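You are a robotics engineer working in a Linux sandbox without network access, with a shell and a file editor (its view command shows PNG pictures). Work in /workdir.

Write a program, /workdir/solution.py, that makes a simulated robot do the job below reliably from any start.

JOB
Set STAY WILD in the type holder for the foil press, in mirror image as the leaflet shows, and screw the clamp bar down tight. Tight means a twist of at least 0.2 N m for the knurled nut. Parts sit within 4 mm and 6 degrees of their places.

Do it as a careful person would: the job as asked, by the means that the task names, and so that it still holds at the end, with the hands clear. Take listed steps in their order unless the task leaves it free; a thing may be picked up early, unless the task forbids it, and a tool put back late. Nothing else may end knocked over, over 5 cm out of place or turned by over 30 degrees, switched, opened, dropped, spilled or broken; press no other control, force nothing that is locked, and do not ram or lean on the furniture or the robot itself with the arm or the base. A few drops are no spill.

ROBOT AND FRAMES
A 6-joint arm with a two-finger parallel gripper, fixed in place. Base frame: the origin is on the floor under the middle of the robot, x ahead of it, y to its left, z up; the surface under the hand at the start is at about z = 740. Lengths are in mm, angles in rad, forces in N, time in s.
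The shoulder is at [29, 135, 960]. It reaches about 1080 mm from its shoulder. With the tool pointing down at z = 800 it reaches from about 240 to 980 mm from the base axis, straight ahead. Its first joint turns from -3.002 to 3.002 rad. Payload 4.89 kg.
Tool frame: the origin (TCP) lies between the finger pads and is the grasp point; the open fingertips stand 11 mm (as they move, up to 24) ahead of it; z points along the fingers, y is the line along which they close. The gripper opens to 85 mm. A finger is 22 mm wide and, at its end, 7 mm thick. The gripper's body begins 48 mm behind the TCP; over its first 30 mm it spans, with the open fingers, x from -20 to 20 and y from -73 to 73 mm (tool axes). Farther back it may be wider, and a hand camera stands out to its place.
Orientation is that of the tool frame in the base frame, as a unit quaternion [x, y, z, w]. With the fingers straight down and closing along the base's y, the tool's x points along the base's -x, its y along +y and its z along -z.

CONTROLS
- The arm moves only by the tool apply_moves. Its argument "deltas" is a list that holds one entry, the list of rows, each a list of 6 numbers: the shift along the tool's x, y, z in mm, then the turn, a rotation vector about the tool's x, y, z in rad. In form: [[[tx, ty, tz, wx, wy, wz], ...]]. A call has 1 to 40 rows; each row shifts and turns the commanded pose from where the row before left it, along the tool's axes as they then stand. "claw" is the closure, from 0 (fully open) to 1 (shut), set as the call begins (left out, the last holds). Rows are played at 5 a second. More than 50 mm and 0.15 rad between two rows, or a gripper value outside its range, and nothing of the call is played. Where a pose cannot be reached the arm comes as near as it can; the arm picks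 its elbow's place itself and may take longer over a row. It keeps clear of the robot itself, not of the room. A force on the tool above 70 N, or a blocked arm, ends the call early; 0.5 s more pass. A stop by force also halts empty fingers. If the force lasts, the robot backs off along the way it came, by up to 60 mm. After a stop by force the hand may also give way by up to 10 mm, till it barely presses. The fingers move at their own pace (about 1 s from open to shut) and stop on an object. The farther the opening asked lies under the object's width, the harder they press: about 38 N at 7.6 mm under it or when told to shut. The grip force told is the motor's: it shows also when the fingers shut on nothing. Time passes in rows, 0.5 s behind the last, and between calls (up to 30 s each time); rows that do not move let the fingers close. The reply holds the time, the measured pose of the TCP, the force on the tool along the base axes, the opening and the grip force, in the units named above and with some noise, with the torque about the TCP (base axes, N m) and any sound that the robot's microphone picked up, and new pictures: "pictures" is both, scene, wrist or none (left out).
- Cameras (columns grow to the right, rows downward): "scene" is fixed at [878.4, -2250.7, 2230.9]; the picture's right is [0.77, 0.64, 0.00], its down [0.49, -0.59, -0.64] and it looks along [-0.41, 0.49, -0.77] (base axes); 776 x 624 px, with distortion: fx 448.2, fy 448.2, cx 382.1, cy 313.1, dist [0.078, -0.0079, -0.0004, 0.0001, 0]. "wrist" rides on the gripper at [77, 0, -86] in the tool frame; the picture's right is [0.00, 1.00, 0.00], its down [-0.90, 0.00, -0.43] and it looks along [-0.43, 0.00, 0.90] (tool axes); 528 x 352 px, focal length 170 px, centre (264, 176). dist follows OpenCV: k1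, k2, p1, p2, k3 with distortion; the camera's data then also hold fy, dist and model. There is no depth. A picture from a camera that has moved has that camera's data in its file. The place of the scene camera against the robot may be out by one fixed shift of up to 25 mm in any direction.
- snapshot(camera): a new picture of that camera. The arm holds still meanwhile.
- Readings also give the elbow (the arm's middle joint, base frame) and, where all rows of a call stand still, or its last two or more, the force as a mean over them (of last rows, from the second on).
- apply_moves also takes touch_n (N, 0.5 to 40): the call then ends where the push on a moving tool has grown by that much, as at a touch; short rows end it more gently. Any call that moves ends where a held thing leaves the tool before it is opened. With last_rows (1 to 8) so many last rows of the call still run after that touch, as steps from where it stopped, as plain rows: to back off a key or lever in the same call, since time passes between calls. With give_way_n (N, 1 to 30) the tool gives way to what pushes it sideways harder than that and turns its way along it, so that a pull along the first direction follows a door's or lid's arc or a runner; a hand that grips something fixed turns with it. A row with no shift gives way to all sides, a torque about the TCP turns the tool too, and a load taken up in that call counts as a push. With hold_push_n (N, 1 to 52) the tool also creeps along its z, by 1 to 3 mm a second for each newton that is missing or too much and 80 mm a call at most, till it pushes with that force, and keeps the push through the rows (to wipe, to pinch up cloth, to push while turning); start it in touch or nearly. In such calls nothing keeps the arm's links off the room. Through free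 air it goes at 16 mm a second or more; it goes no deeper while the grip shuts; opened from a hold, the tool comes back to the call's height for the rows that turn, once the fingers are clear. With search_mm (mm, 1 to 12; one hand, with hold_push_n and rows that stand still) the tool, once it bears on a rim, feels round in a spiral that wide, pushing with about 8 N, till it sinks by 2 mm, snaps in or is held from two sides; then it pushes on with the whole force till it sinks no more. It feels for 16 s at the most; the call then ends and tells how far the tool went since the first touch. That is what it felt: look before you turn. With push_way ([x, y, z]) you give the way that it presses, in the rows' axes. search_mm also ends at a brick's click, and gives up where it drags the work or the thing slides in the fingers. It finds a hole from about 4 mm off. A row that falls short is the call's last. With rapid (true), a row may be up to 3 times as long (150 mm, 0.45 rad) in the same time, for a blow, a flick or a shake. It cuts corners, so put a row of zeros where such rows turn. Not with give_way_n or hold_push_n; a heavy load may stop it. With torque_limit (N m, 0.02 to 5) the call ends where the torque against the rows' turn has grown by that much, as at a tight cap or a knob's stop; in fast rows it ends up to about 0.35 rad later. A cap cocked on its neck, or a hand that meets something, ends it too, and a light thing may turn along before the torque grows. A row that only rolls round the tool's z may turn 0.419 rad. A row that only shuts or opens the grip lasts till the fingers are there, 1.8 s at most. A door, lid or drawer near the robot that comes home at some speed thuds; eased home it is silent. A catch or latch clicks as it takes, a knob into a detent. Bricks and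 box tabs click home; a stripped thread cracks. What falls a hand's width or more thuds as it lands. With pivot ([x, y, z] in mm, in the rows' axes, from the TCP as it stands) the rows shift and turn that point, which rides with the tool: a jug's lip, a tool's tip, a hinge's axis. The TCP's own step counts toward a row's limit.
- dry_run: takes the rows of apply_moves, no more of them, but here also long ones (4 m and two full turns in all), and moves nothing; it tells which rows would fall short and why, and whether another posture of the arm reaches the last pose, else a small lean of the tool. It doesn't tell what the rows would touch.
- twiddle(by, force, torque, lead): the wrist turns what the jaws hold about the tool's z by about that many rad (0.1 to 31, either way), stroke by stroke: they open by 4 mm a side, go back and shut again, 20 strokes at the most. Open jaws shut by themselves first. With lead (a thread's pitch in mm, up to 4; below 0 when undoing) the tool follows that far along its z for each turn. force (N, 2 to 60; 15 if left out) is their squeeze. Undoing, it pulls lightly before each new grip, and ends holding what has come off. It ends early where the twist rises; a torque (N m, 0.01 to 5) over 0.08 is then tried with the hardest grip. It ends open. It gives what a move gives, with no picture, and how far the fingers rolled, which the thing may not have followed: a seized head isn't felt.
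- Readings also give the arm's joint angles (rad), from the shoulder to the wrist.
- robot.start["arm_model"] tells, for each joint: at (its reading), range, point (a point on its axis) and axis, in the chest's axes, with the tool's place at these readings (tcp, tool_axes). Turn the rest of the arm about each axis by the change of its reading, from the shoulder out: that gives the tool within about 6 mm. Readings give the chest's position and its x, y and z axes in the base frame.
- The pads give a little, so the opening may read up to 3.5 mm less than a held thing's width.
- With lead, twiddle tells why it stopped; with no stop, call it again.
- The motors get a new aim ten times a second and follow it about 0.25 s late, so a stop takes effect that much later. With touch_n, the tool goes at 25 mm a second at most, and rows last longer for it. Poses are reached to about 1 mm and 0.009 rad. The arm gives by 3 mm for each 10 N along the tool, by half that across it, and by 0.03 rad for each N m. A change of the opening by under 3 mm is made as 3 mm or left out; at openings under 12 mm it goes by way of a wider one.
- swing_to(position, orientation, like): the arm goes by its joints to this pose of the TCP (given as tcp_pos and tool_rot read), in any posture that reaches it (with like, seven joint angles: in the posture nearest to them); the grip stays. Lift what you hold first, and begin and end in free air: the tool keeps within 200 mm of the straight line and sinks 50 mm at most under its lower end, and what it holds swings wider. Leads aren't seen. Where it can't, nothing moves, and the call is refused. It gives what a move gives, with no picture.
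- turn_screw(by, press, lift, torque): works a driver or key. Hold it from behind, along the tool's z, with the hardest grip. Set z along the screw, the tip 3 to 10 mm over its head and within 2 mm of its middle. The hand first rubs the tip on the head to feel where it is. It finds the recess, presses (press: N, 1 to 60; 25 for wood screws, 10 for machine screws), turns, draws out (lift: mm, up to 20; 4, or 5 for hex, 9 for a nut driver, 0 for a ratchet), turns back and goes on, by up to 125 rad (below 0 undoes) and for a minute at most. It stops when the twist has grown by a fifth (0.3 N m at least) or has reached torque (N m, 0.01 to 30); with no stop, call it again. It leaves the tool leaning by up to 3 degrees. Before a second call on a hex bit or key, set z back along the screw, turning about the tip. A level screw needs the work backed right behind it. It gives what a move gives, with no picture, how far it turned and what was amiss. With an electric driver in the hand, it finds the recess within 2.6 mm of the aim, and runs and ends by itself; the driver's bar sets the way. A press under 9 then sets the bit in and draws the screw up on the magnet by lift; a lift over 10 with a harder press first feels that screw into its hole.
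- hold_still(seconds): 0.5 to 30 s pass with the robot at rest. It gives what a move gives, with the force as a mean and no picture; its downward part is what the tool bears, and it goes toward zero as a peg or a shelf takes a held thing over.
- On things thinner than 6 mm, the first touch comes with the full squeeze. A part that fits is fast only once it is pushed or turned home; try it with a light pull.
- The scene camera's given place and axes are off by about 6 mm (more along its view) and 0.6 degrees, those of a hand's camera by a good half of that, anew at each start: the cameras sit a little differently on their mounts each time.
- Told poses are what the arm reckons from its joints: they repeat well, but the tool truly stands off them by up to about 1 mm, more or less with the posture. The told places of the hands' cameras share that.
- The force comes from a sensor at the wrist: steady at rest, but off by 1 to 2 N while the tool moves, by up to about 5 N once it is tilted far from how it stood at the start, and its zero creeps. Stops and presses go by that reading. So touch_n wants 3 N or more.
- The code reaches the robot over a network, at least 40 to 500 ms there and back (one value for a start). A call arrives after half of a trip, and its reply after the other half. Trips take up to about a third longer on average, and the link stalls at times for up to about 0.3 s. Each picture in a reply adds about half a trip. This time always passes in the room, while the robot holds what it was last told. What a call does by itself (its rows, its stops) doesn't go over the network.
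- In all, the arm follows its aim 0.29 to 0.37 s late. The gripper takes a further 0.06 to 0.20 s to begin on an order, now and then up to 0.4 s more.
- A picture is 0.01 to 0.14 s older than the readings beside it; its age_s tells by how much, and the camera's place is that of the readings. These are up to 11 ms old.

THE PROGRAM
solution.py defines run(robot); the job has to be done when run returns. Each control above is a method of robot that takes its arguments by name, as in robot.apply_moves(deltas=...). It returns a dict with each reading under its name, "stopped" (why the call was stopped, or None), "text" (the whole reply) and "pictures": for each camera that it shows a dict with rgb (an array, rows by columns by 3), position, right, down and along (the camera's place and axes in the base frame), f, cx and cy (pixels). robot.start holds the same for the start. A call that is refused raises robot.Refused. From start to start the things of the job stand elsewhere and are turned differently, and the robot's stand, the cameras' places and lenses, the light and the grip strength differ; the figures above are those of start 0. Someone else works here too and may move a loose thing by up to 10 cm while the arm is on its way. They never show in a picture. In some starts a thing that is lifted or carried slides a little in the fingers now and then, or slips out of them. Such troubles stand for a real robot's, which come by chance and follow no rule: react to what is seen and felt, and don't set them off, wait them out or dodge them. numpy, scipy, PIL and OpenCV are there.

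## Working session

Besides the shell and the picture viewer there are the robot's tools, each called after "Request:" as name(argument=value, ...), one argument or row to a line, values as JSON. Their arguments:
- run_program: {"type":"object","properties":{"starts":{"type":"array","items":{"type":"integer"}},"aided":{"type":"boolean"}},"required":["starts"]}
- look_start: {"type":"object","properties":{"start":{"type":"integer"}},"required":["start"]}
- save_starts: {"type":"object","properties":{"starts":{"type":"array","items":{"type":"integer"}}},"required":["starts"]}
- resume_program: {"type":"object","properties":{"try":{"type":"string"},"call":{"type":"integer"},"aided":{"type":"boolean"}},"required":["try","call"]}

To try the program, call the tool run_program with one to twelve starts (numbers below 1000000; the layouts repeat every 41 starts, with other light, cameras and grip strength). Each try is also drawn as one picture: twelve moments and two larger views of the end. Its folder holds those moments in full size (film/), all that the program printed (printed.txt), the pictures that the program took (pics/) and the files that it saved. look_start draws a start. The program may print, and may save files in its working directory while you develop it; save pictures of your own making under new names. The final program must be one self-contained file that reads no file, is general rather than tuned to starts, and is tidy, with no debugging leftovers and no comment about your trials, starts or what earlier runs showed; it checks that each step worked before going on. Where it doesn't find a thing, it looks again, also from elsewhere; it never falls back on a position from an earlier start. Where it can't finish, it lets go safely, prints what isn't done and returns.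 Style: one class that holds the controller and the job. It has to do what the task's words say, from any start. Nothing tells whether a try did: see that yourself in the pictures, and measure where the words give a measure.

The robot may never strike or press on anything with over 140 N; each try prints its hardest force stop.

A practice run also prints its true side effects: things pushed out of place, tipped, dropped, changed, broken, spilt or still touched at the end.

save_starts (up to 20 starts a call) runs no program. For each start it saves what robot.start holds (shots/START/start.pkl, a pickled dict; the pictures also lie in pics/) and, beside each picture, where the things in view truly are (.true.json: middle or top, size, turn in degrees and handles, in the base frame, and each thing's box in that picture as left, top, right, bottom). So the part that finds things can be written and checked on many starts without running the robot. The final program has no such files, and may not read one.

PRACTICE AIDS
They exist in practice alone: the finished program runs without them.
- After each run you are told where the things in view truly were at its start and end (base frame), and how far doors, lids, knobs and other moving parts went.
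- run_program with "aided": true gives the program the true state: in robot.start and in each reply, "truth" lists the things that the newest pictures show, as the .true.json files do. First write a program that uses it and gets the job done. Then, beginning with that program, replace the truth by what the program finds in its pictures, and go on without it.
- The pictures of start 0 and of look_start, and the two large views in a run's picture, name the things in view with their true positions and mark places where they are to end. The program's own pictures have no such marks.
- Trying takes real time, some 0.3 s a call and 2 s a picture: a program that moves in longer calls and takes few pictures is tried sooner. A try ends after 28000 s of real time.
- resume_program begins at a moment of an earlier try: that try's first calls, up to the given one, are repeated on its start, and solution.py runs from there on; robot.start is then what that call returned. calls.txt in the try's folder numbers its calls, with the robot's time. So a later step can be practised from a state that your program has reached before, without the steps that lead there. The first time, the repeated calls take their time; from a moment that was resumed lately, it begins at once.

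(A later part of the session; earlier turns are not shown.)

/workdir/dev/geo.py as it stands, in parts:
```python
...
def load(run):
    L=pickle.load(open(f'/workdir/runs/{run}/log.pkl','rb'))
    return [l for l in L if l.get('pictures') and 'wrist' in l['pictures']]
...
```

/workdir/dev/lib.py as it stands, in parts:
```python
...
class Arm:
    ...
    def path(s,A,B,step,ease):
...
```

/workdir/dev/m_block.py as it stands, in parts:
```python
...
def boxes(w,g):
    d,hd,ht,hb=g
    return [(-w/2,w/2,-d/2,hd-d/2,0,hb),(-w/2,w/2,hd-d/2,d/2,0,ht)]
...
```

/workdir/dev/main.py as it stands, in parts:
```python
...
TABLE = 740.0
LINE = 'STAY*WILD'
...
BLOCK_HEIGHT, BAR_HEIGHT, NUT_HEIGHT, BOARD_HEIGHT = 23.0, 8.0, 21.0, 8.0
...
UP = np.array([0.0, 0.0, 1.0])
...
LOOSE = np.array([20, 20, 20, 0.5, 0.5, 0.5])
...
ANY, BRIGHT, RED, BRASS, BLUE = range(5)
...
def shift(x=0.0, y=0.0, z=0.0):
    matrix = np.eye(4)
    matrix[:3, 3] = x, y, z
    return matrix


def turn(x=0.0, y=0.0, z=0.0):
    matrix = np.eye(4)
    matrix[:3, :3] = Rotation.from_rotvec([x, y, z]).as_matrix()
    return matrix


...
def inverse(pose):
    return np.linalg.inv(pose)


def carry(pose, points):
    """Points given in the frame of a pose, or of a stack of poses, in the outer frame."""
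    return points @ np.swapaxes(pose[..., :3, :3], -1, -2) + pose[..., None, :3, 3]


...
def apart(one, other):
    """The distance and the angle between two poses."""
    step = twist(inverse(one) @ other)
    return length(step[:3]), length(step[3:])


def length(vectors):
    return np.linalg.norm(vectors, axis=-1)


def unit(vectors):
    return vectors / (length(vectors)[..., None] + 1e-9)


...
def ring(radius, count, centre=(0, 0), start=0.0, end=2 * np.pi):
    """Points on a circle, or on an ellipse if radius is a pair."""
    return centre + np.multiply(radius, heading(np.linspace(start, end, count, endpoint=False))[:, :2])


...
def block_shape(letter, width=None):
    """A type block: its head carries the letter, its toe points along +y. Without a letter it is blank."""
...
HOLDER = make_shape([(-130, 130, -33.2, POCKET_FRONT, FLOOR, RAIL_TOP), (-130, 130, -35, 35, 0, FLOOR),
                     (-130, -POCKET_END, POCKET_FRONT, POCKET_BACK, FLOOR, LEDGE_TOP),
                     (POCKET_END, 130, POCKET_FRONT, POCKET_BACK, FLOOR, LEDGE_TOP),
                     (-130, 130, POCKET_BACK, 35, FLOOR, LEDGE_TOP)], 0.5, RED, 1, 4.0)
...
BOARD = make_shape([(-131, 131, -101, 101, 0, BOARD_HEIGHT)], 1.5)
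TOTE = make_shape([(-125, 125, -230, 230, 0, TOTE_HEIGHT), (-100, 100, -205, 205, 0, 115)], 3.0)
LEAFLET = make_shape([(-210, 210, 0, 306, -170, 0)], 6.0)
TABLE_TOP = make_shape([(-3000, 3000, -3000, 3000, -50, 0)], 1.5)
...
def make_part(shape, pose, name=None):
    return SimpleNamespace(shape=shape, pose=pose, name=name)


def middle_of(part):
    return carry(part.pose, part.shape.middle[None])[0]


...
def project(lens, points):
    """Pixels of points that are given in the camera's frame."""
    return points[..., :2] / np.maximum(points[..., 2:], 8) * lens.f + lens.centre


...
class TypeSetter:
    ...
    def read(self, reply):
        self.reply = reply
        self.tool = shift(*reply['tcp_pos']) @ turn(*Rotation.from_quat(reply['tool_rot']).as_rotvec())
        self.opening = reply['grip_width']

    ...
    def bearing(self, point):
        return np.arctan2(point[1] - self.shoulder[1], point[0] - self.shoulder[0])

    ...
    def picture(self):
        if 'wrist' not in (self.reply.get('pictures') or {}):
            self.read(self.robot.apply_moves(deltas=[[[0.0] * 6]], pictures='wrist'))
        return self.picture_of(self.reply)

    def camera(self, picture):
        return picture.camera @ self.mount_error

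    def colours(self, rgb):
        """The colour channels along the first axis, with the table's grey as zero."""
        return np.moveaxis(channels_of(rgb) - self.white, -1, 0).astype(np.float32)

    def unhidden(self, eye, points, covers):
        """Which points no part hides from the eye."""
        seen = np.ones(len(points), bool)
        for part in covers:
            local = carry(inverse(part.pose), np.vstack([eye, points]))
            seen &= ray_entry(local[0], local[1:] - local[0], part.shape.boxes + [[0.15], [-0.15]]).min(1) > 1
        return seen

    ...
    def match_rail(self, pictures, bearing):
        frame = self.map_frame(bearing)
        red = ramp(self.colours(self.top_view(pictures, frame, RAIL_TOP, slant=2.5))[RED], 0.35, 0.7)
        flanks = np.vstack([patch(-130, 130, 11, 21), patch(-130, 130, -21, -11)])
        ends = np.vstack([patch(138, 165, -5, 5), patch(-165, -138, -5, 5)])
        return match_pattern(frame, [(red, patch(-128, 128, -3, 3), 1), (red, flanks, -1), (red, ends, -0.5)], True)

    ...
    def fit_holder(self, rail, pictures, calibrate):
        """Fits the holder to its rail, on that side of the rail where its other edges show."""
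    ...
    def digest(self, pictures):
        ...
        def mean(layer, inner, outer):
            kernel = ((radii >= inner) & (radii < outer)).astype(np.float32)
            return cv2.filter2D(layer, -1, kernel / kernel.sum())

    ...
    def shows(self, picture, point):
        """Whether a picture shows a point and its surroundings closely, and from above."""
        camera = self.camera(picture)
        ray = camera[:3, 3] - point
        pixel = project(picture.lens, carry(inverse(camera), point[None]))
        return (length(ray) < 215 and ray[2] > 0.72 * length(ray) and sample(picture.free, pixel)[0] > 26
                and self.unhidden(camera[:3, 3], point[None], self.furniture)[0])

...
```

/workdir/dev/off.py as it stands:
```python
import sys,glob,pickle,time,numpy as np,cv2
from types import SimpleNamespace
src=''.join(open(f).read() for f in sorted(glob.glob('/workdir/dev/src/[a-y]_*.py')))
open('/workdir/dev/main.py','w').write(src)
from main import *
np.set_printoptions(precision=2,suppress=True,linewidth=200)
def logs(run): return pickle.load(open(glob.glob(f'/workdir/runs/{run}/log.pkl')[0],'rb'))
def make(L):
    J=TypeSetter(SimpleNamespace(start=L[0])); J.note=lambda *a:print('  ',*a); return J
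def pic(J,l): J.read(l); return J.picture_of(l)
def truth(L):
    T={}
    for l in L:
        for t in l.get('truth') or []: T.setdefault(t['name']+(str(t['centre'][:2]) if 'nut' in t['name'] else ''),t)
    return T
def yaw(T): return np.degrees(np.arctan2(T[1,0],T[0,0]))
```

View /workdir/dev/m.png

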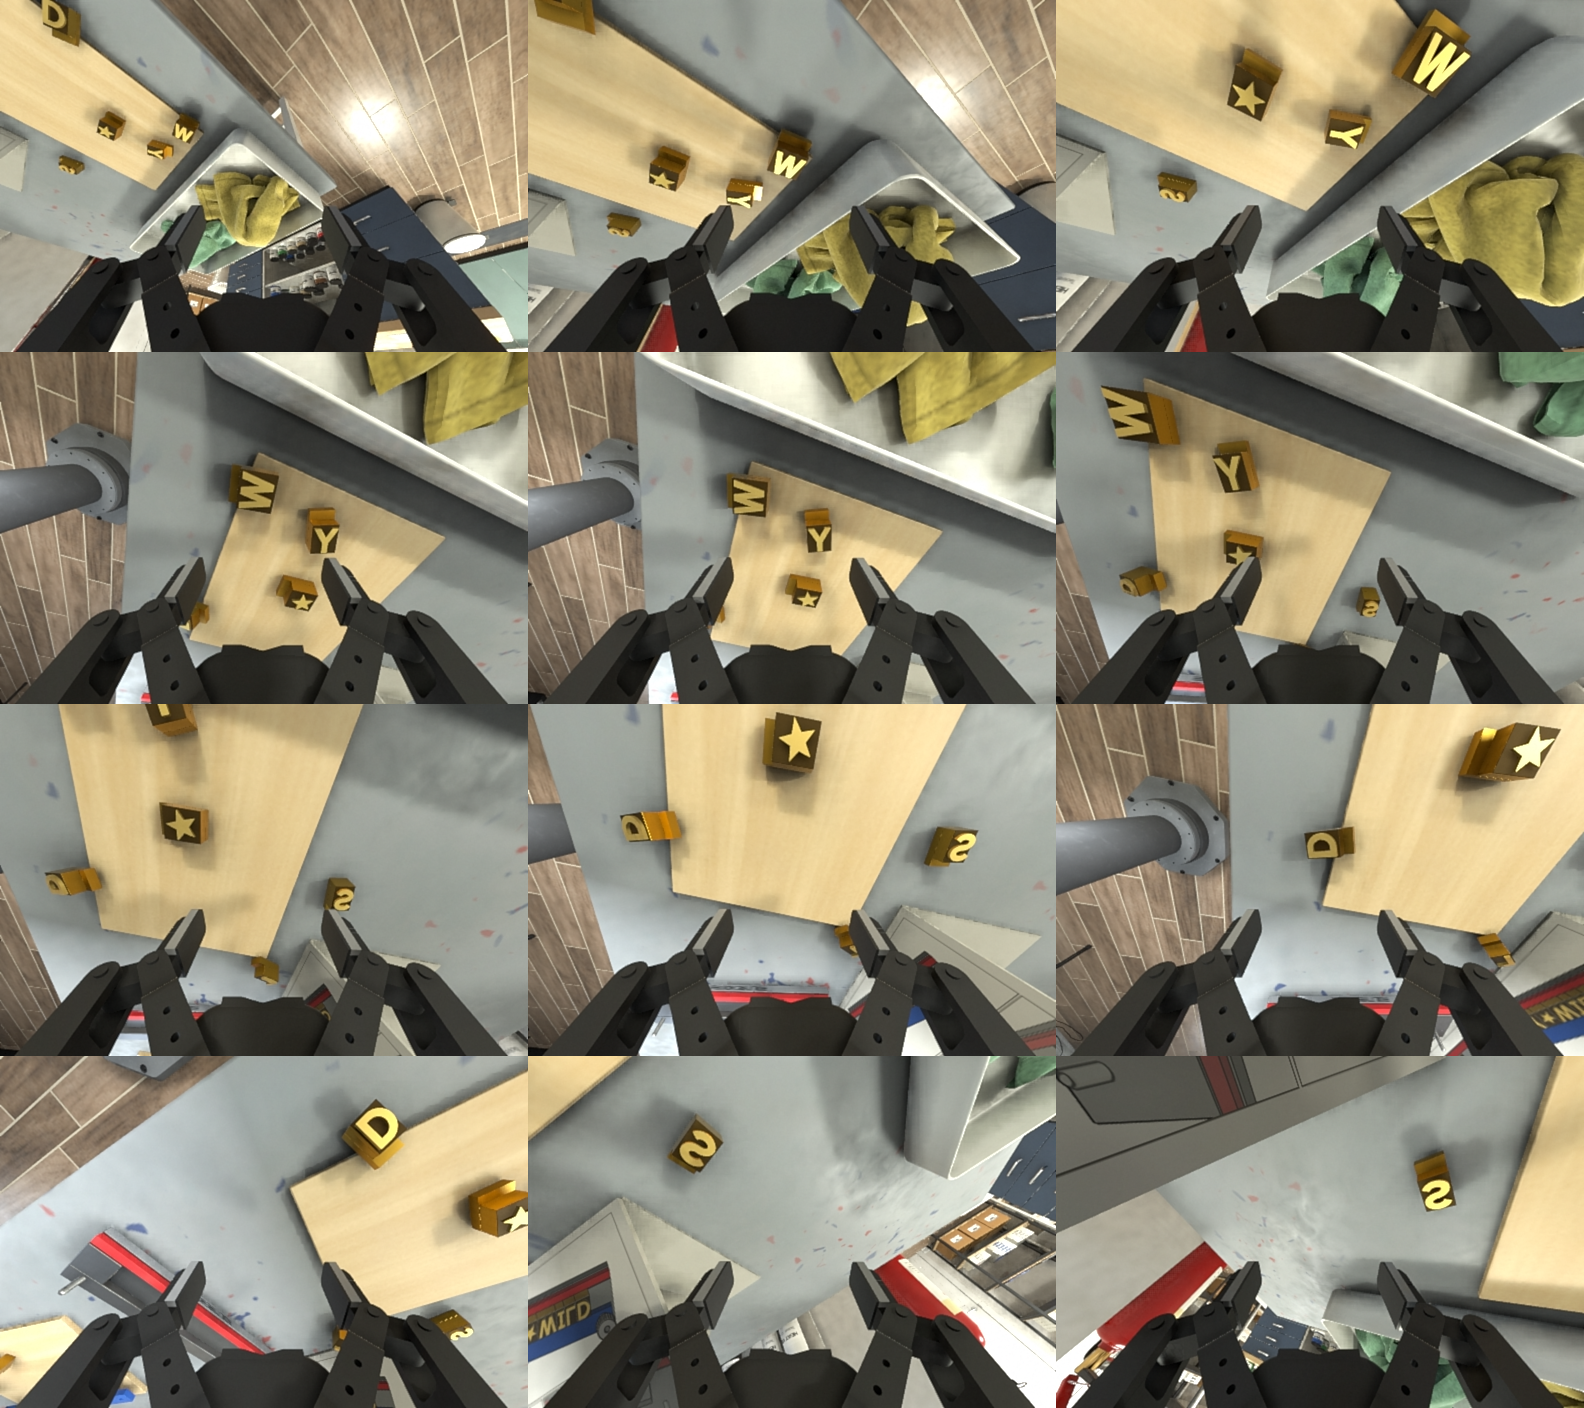

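View /workdir/start0/pics/000_scene.png

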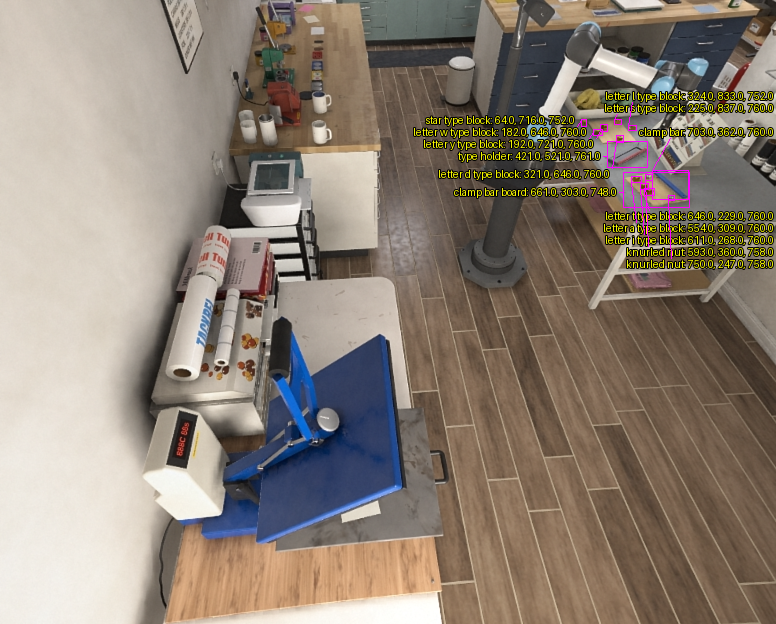

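```bash
cd /workdir; ls shots | tr '\n' ' '; ls shots/3 shots/3/pics; python - <<'EOF'
import json,glob
for s in range(30):
    T={}
    for f in glob.glob(f'shots/{s}/**/*.true.json',recursive=True):
        d=json.load(open(f))
        d=d if isinstance(d,list) else d.get('things',d)
        for t in d: T[t['name']+(str(t['centre'][0]) if 'nut' in t['name'] else '')]=t
    print(s,sum('block' in n for n in T),[(n.replace(' type block','').replace('letter ',''),t['tilt'],t['foot_top_z']) for n,t in T.items() if t.get('tilt') and ('block' in n or 'nut' in n or 'bar' in n)], [t['foot_top_z'][0] for n,t in T.items() if 'nut' in n])
EOF
```

```text
0 1 10 11 12 13 14 15 16 17 18 19 2 20 21 22 23 24 25 26 27 28 29 3 4 5 6 7 8 9 shots/3:
pics
start.pkl

shots/3/pics:
000_scene.json
000_scene.png
000_scene.true.json
000_wrist.json
000_wrist.png
000_wrist.true.json
0 9 [('star', 90, [740.0, 765.0])] [748.0, 748.0]
1 8 [('l', 20, [739.0, 773.0]), ('d', 21, [739.0, 776.0])] []
2 9 [('star', 20, [739.0, 776.0]), ('l', 19, [739.0, 774.0])] [748.0, 748.0]
3 9 [('s', 90, [740.0, 759.0])] [748.0, 748.0]
4 9 [('s', 90, [740.0, 759.0]), ('y', 22, [739.0, 776.0])] [748.0, 748.0]
5 8 [('y', 25, [739.0, 776.0])] [748.0]
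6 9 [('y', 90, [740.0, 762.0]), ('w', 15, [740.0, 772.0]), ('d', 23, [739.0, 777.0])] [748.0, 748.0]
7 9 [('y', 17, [740.0, 774.0])] [748.0, 748.0]
8 9 [] [748.0, 748.0]
9 9 [('y', 90, [740.0, 762.0]), ('l', 90, [740.0, 757.0])] [748.0, 748.0]
10 9 [('star', 90, [740.0, 765.0]), ('w', 18, [740.0, 773.0])] [748.0, 748.0]
11 9 [('s', 20, [739.0, 774.0]), ('w', 21, [740.0, 776.0])] [748.0, 748.0]
12 9 [('star', 22, [740.0, 775.0]), ('w', 18, [740.0, 776.0])] [748.0, 748.0]
13 9 [] [748.0, 748.0]
14 9 [] [748.0, 748.0]
15 9 [('w', 17, [740.0, 773.0]), ('l', 14, [740.0, 771.0])] [748.0, 748.0]
16 9 [('s', 28, [739.0, 777.0]), ('l', 90, [740.0, 757.0]), ('d', 16, [740.0, 773.0])] [748.0, 748.0]
17 9 [('y', 25, [739.0, 778.0])] [748.0, 748.0]
18 9 [('s', 90, [740.0, 759.0]), ('star', 90, [740.0, 765.0])] [748.0, 748.0]
19 9 [] [748.0, 748.0]
20 8 [('l', 90, [740.0, 757.0])] [748.0, 748.0]
21 9 [('y', 20, [739.0, 774.0])] [748.0]
22 8 [] [748.0]
23 9 [('y', 90, [740.0, 762.0]), ('star', 19, [740.0, 774.0]), ('l', 18, [739.0, 774.0])] [748.0, 748.0]
24 9 [('w', 20, [740.0, 774.0]), ('d', 23, [739.0, 777.0])] [748.0, 748.0]
25 8 [('d', 18, [740.0, 774.0])] [748.0, 748.0]
26 9 [('star', 24, [740.0, 771.0]), ('w', 18, [739.0, 776.0])] [748.0, 748.0]
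27 9 [('s', 90, [740.0, 759.0])] [748.0, 748.0]
28 9 [('y', 24, [739.0, 776.0])] [748.0, 748.0]
29 9 [] [748.0]
```

```bash
cd /workdir/dev; cat >> off.py <<'EOF'
def setup(s,run='012'):
    """J with holder, furniture; survey results; close pictures with their log entries"""
    import os
    L=logs(f'{run}_start{s}'); J=make(L); f=f'/workdir/dev/cache_{run}_{s}.pkl'
    k=int(open(glob.glob(f'/workdir/runs/{run}_start{s}/out.txt')[0]).read().split()[0])
    PL=[(i,l) for i,l in enumerate(L) if l.get('pictures') and i>0]
    cal=[l for i,l in PL if i<=k][-7:]; rest=[l for i,l in PL if i>k]
    if os.path.exists(f):
        d=pickle.load(open(f,'rb')); J.mount_error,J.white=d['m'],d['w']; J.holder=make_part(HOLDER,d['h'],'holder')
        J.furniture=[make_part({'table':TABLE_TOP,'board':BOARD,'tote':TOTE,'leaflet':LEAFLET}[n],p,n) for n,p in d['f']]
    else:
        note=J.note; J.note=lambda *a:None
        P=[pic(J,l) for l in cal]; rail,_=J.match_rail([P[0]],J.bearing(np.array(truth(L)['type holder']['centre'])))
        J.holder=J.fit_holder(rail,P,True)
        b,bar,n,_=J.digest([pic(J,l) for l in rest[:13]]); J.note=note
        d=dict(m=J.mount_error,w=J.white,h=J.holder.pose,f=[(p.name,p.pose) for p in J.furniture],b=b,bar=bar,n=n); pickle.dump(d,open(f,'wb'))
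    close=[]
    for l in rest[13:]:
        p=pic(J,l); p.log=l; close.append(p)
    return J,L,d,close,rest[:13]
def good_views(J,point,pictures,count=3):
    good=[]
    for p in reversed(pictures):
        if J.shows(p,point) and all(length(unit(p.camera[:3,3]-point)-unit(o.camera[:3,3]-point))>0.3 for o in good): good.append(p)
    return good[:count+1]
def crop(J,p,point,im=None,R=36,Z=3):
    im=p.rgb if im is None else im
    c=project(p.lens,carry(inverse(J.camera(p)),point[None]))[0]
    M=np.array([[Z,0,Z*(R-c[0])],[0,Z,Z*(R-c[1])]],float)
    return cv2.warpAffine(im,M,(2*R*Z,2*R*Z),flags=cv2.INTER_CUBIC),M
def sheet(ims,n,name='m.png'):
    ims=[np.clip(i if i.ndim==3 else np.dstack([i]*3),0,255).astype(np.uint8) for i in ims]
    ims+= [np.zeros_like(ims[0])]*(-len(ims)%n)
    cv2.imwrite('/workdir/dev/'+name,np.vstack([np.hstack(ims[i:i+n]) for i in range(0,len(ims),n)])[...,::-1])
STARTS=(1,2,3,4,5,6,9,10,11,15,18,23)
EOF
cat > t7.py <<'EOF'
from off import *
ims=[]
rng=np.random.default_rng(0)
for s in STARTS:
    J,L,d,close,_=setup(s)
    for k in rng.choice(9,3,replace=False):
        b=d['b'][k]+12*UP; g=good_views(J,b,close); p=g[rng.integers(len(g))]
        ims+=[crop(J,p,b,R=33)[0],crop(J,p,b,(J.colours(p.rgb)[BRASS]*200).astype(np.float32),R=33)[0]]
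sheet(ims,8)
EOF
time python t7.py
```

```text
real	1m9.891s
user	1m9.902s
sys	0m2.509s
```

View /workdir/dev/m.png

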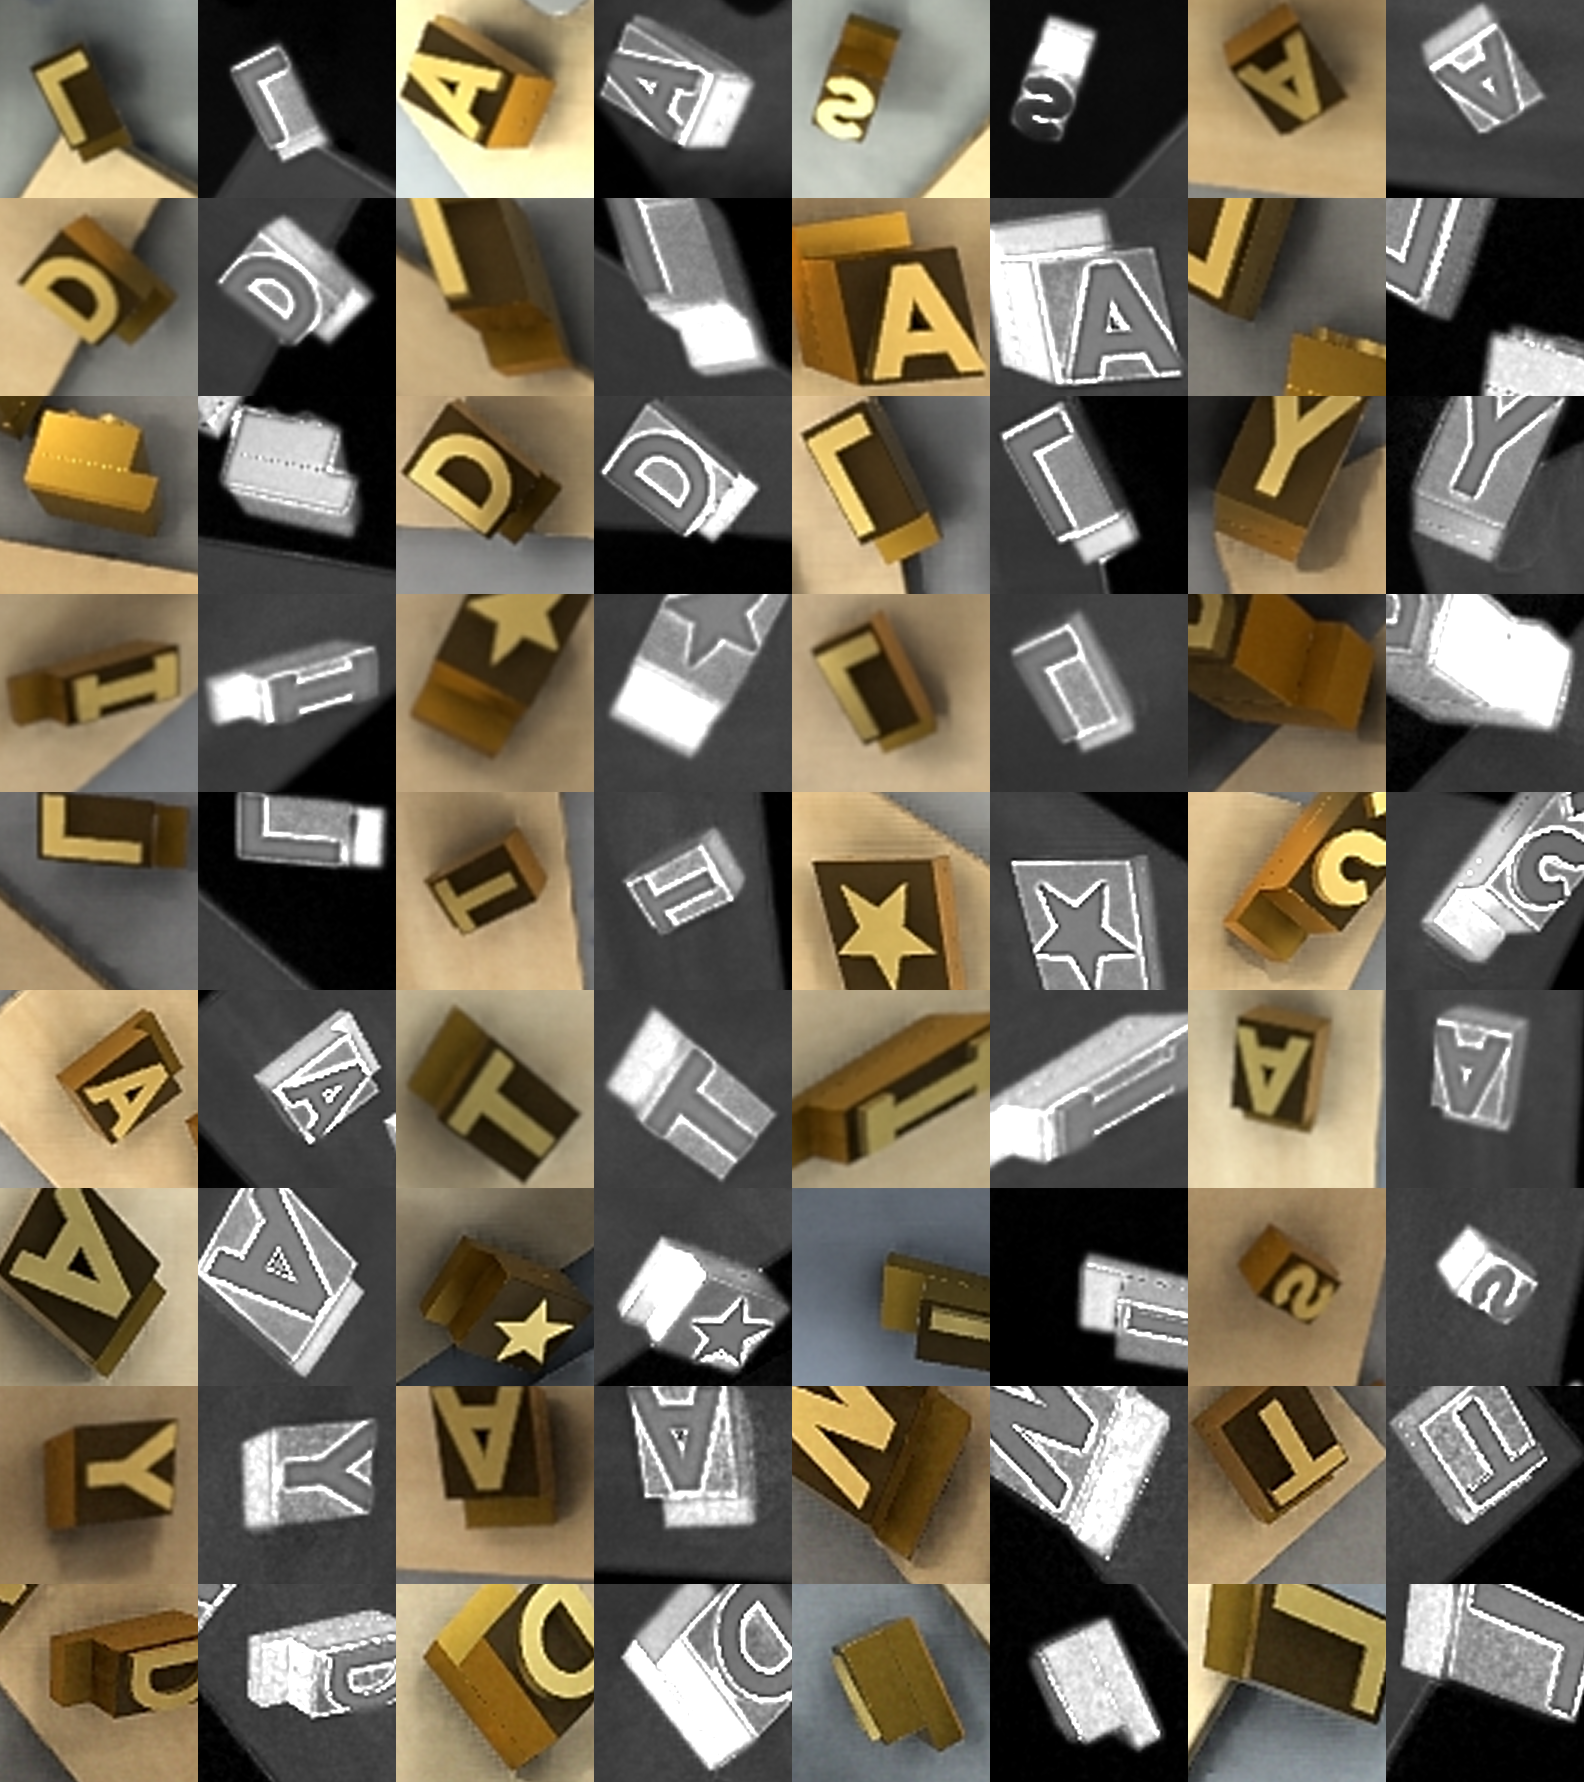

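```bash
cd /workdir/dev; cat > src/f_ident.py <<'EOF'
    # ------------------------------------------------------------ telling what lies where

    def outline_planes(self, picture, point):
        """Planes (normal, offset) through the camera that touch the patch of brass seen near a point."""
        camera = self.camera(picture)
        rows, columns = np.indices(picture.lens.size)
        rays = unit(np.dstack([(np.dstack([columns, rows]) - picture.lens.centre) / picture.lens.f, np.ones(rows.shape)]))
        miss = length(np.cross(rays, carry(inverse(camera), point[None])[0]))
        brass = (self.colours(picture.rgb)[BRASS] > 0.47) & (picture.free > 3) & (miss < 48)
        _, labels = cv2.connectedComponents(brass.astype(np.uint8))
        votes = np.bincount(labels.ravel(), (brass * np.exp(-(miss / 14) ** 2)).ravel())
        if votes.max() < 15:
            return np.zeros((0, 4))
        inside = labels == votes.argmax()
        ahead = unit(rays[inside].mean(0))
        right = unit(np.cross((0, 1, 0), ahead))
        sideways = ring(1, 16) @ np.array([right, np.cross(ahead, right)])
        slopes = rays[inside] @ sideways.T / (rays[inside] @ ahead)[:, None]
        whole = (picture.free[inside] > 5)[slopes.argmax(0)] & (miss[inside] < 46)[slopes.argmax(0)]
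        normals = unit(sideways - slopes.max(0)[:, None] * ahead)[whole] @ camera[:3, :3].T
        return np.c_[normals, normals @ camera[:3, 3]]

    def block_guesses(self, planes, point, letter):
        """Poses that make a block touch its outline's planes, best first, each with its misfit."""
        shape = block_shape(letter)
        corners = np.vstack([list(itertools.product(*box.T)) for box in shape.boxes]
                            + [[(x, y, BLOCK_HEIGHT) for x in shape.boxes[0, :, 0] * 0.6 for y in (-15, 7)]]) - shape.middle
        sides = [turn(), turn(y=np.pi / 2), turn(y=-np.pi / 2), turn(x=np.pi / 2), turn(x=np.pi)]
        turns = Rotation.from_matrix([(turn(z=yaw) @ side)[:3, :3] for side in sides for yaw in np.arange(12) * np.pi / 6])
        places, leaned = np.tile(point, (len(turns), 1)), np.zeros((len(turns), 6))
        stiffness = np.array([1e-4, 1e-4, 1e-3, 25, 25, 3])
        for tolerance in (8, 5, 3, 2, 1.5, 1.5):
            spokes = corners @ turns.as_matrix().transpose(0, 2, 1)
            touching = np.take_along_axis(spokes, (planes[:, :3] @ spokes.transpose(0, 2, 1)).argmax(2)[..., None], 1)
            misses = planes[:, 3] - ((touching + places[:, None]) * planes[:, :3]).sum(-1)
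            slopes = np.dstack([np.broadcast_to(planes[:, :3], touching.shape), np.cross(touching, planes[:, :3])])
            weighted = slopes.transpose(0, 2, 1) / (1 + (misses[:, None] / tolerance) ** 2)
            steps = np.linalg.solve(weighted @ slopes + np.diag(stiffness),
                                    weighted @ misses[..., None] - (stiffness * leaned)[..., None])[..., 0]
            places, turns, leaned = places + steps[:, :3], Rotation.from_rotvec(steps[:, 3:]) * turns, leaned + steps
        lowest = places[:, 2] + spokes[..., 2].min(1)
        misfits = np.log1p((misses / 1.2) ** 2).mean(1) + 0.01 * np.maximum(np.abs(lowest - TABLE - 4) - 6, 0) ** 2
        guesses = []
        for k in np.argsort(misfits)[:16]:
            pose = shift(*places[k]) @ turn(*turns[k].as_rotvec()) @ shift(*-shape.middle)
            if all(apart(pose, other)[1] > 0.3 for _, other in guesses):
                guesses.append((misfits[k], pose))
        return guesses[:4]

    def read_block(self, point, pictures, letters):
        """For each letter the best fit of its block to what lies at a point, with the evidence for it."""
        planes = np.vstack([self.outline_planes(picture, point) for picture in pictures] + [np.zeros((0, 4))])
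        if len(planes) < 20:
            return {}
        guesses = [(misfit, pose, letter) for letter in letters for misfit, pose in self.block_guesses(planes, point, letter)]
        least = min(misfit for misfit, _, _ in guesses)
        fits = [self.fit(make_part(block_shape(letter), pose, letter), pictures, LOOSE, (5, 3, 2, 1.5))
                for misfit, pose, letter in guesses if misfit < least + 0.6]
        for fit in fits:
            fit.evidence = fit.count * (fit.support - 0.45) / len(pictures)
        self.note([(g[2], round(g[0], 2)) for g in sorted(guesses, key=lambda g: g[0])[:6]], len(fits))
        return {fit.name: fit for fit in sorted(fits, key=lambda fit: fit.evidence)}

EOF
cat > t8.py <<'EOF'
from off import *
NAME={l:('star type block' if l=='*' else f'letter {l.lower()} type block') for l in LINE}
def draw(J,p,part,R=40,Z=3):
    im,M=crop(J,p,middle_of(part),R=R,Z=Z); cam=J.camera(p); pts=carry(part.pose,part.shape.points)
    pts=pts[J.unhidden(cam[:3,3],pts,[part])]; im=np.clip(im,0,255).astype(np.uint8).copy()
    for q in project(p.lens,carry(inverse(cam),pts)): cv2.circle(im,tuple(np.round(M@np.r_[q,1]).astype(int).tolist()),1,(0,0,255),-1)
    return im
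if __name__=='__main__':
  ims=[]
  for s in [int(a) for a in sys.argv[1:]] or STARTS:
    J,L,d,close,_=setup(s); T=truth(L); J.note=lambda *a:None
    for b in d['b']:
        b=b+12*UP; g=good_views(J,b,close); t0=time.time()
        fits=J.read_block(b,g,LINE); r=sorted(fits.values(),key=lambda f:-f.evidence)
        tl=min(LINE,key=lambda l:length(np.array(T[NAME[l]]['centre'][:2])-b[:2])); t=T[NAME[tl]]
        if not r: print(s,tl,'NONE'); continue
        f=r[0]; c=carry(f.pose,np.array([[0,0,11.5]]))[0]
        e=c-t['centre']; tilt=np.degrees(np.arccos(f.pose[2,2])); ey=(yaw(f.pose)-t['yaw']+180)%360-180
        bad=f.name!=tl or length(e)>2.5 or abs(tilt-t['tilt'])>3 or (abs(ey)>3 and t['tilt']<45)
        print(s,tl,len(g),'BAD' if bad else '   ',e.round(1),'tilt %.1f/%d yaw %.1f'%(tilt,t['tilt'],ey),[(x.name,round(x.evidence),round(float(x.support),2)) for x in r[:3]],'%.1fs'%(time.time()-t0))
        if bad: ims+=[draw(J,p,f) for p in (g*3)[:3]]
  if ims: sheet(ims[:42],6)
EOF
time python t8.py 1 2 3 4
```

```text
1 * 4     [-0.4 -1.1  0.8] tilt 1.2/0 yaw 0.1 [('*', 16, 0.63), ('A', -3, 0.4), ('Y', -3, 0.4)] 0.4s
1 W 4     [-0.3 -1.   0.2] tilt 0.7/0 yaw -0.6 [('W', 23, 0.62), ('*', -4, 0.41), ('A', -9, 0.37)] 0.3s
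1 Y 3     [-0.3 -0.4 -0.1] tilt 0.7/0 yaw 0.6 [('Y', 29, 0.75), ('T', 11, 0.57), ('D', 10, 0.62)] 0.4s
1 T 3     [-0.3 -0.7  0.7] tilt 1.2/0 yaw 0.8 [('T', 19, 0.63), ('S', 6, 0.56), ('L', 3, 0.5)] 0.4s
1 A 3     [-0.8 -0.3  0.2] tilt 1.7/0 yaw 0.8 [('A', 25, 0.69), ('Y', 10, 0.62), ('D', 8, 0.59)] 0.4s
1 S 3 BAD [ 0.1 -0.4  1.1] tilt 4.3/0 yaw -1.6 [('S', 15, 0.59), ('L', 8, 0.53), ('I', -5, 0.35)] 0.2s
1 D 3     [-0.1 -0.5  0.5] tilt 19.9/21 yaw 0.7 [('D', 27, 0.67), ('T', 12, 0.62), ('L', 10, 0.62)] 0.4s
1 L 3     [-0.9 -1.4  1.1] tilt 20.2/20 yaw 0.3 [('L', 27, 0.72), ('I', -2, 0.42), ('S', -19, 0.26)] 0.2s
1 I 4     [ 0.3 -1.2  0.9] tilt 1.1/0 yaw -0.0 [('I', 19, 0.65), ('L', -11, 0.26)] 0.2s
2 T 4     [-1.   0.7  0.3] tilt 1.2/0 yaw 0.4 [('T', 7, 0.53), ('S', 0, 0.44), ('L', -2, 0.42)] 0.4s
2 A 3     [-0.6  1.7  0.1] tilt 0.4/0 yaw 0.6 [('A', 22, 0.64), ('Y', 7, 0.57), ('D', 3, 0.51)] 0.4s
2 Y 4 BAD [-1.9  1.5  0.9] tilt 1.2/0 yaw 0.3 [('Y', 6, 0.51), ('T', 3, 0.5), ('D', 1, 0.47)] 0.5s
2 S 3 BAD [-1.3  2.1  1.1] tilt 2.6/0 yaw 0.5 [('L', 5, 0.5), ('S', 4, 0.53), ('I', 2, 0.48)] 0.3s
2 W 3     [-1.1  1.2  0.8] tilt 1.4/0 yaw 0.5 [('W', 12, 0.55), ('*', 1, 0.47), ('Y', -5, 0.4)] 0.2s
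2 L 3     [-1.3  0.7  0.8] tilt 18.9/19 yaw 1.1 [('L', 12, 0.59), ('T', -4, 0.37), ('S', -4, 0.37)] 0.2s
2 D 3     [-1.5  0.7  0.4] tilt 1.2/0 yaw -0.1 [('D', 20, 0.63), ('L', 11, 0.57), ('T', 4, 0.49)] 0.3s
2 * 3     [-1.2  1.5  0.8] tilt 19.4/20 yaw 0.2 [('*', 8, 0.54), ('T', 1, 0.46), ('D', -1, 0.43)] 0.4s
2 I 4     [-1.9  0.8  0.9] tilt 0.9/0 yaw 0.8 [('I', 8, 0.54), ('L', -19, 0.24)] 0.2s
3 * 4     [0.  0.4 0.2] tilt 1.8/0 yaw 0.5 [('*', 21, 0.68), ('A', 5, 0.53), ('D', 4, 0.51)] 0.3s
3 W 4     [0.2 0.4 0.6] tilt 0.3/0 yaw -0.2 [('W', 37, 0.75), ('*', -10, 0.33)] 0.2s
3 D 3     [-0.  -0.   0.2] tilt 2.1/0 yaw -0.6 [('D', 31, 0.73), ('T', 13, 0.58), ('S', 11, 0.63)] 0.4s
3 Y 4     [0.1 0.9 0.4] tilt 0.5/0 yaw -0.1 [('Y', 28, 0.76), ('T', 3, 0.48), ('D', 1, 0.46)] 0.5s
3 L 4     [-0.4  0.7 -0.1] tilt 0.7/0 yaw 0.2 [('L', 27, 0.77), ('I', -1, 0.42)] 0.2s
3 S 3     [-0.3 -0.   1.2] tilt 89.7/90 yaw 64.6 [('S', 13, 0.7), ('T', 13, 0.68), ('L', 13, 0.68)] 0.3s
3 T 3     [-0.8 -0.4  0.1] tilt 0.6/0 yaw -0.7 [('T', 29, 0.76), ('S', 6, 0.57), ('D', 6, 0.56)] 0.4s
3 A 3     [-0.9  0.4  0.3] tilt 1.1/0 yaw 0.0 [('A', 25, 0.69), ('D', 8, 0.57), ('Y', 4, 0.51)] 0.4s
3 I 3     [0.  0.5 0.1] tilt 1.4/0 yaw 0.1 [('I', 21, 0.69)] 0.2s
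4 * 4     [ 1.5 -1.   0. ] tilt 0.8/0 yaw 0.4 [('*', 26, 0.77), ('A', 4, 0.52), ('D', 3, 0.51)] 0.3s
4 W 4     [ 1.3 -0.9 -0.1] tilt 0.2/0 yaw -0.5 [('W', 29, 0.67), ('*', -3, 0.41), ('A', -8, 0.37)] 0.3s
4 Y 2     [ 0.7 -0.1  0.4] tilt 19.7/22 yaw -0.3 [('Y', 41, 0.83), ('T', 14, 0.59), ('D', 7, 0.51)] 0.3s
4 A 4     [ 0.6 -1.2 -0. ] tilt 0.6/0 yaw -0.6 [('A', 30, 0.76), ('Y', 1, 0.46), ('D', -1, 0.42)] 0.5s
4 D 3     [ 1.6 -1.  -0. ] tilt 0.7/0 yaw -0.8 [('D', 27, 0.76), ('L', 16, 0.67), ('T', 7, 0.53)] 0.3s
4 T 3     [ 0.1 -0.8  0.4] tilt 0.8/0 yaw -0.6 [('T', 31, 0.77), ('S', 13, 0.68), ('L', 8, 0.6)] 0.3s
4 L 4     [ 0.9 -1.3 -0.3] tilt 1.1/0 yaw -0.5 [('L', 20, 0.69), ('I', 0, 0.44), ('S', -2, 0.4)] 0.2s
4 S 3 BAD [ 2.2 -1.7  1.2] tilt 87.0/90 yaw 172.8 [('S', 13, 0.64), ('L', 12, 0.62), ('T', 12, 0.6)] 0.4s
4 I 3     [ 0.6 -1.6  0.2] tilt 0.9/0 yaw -0.5 [('I', 22, 0.71)] 0.1s
real	0m12.101s
user	0m11.813s
sys	0m0.304s
```

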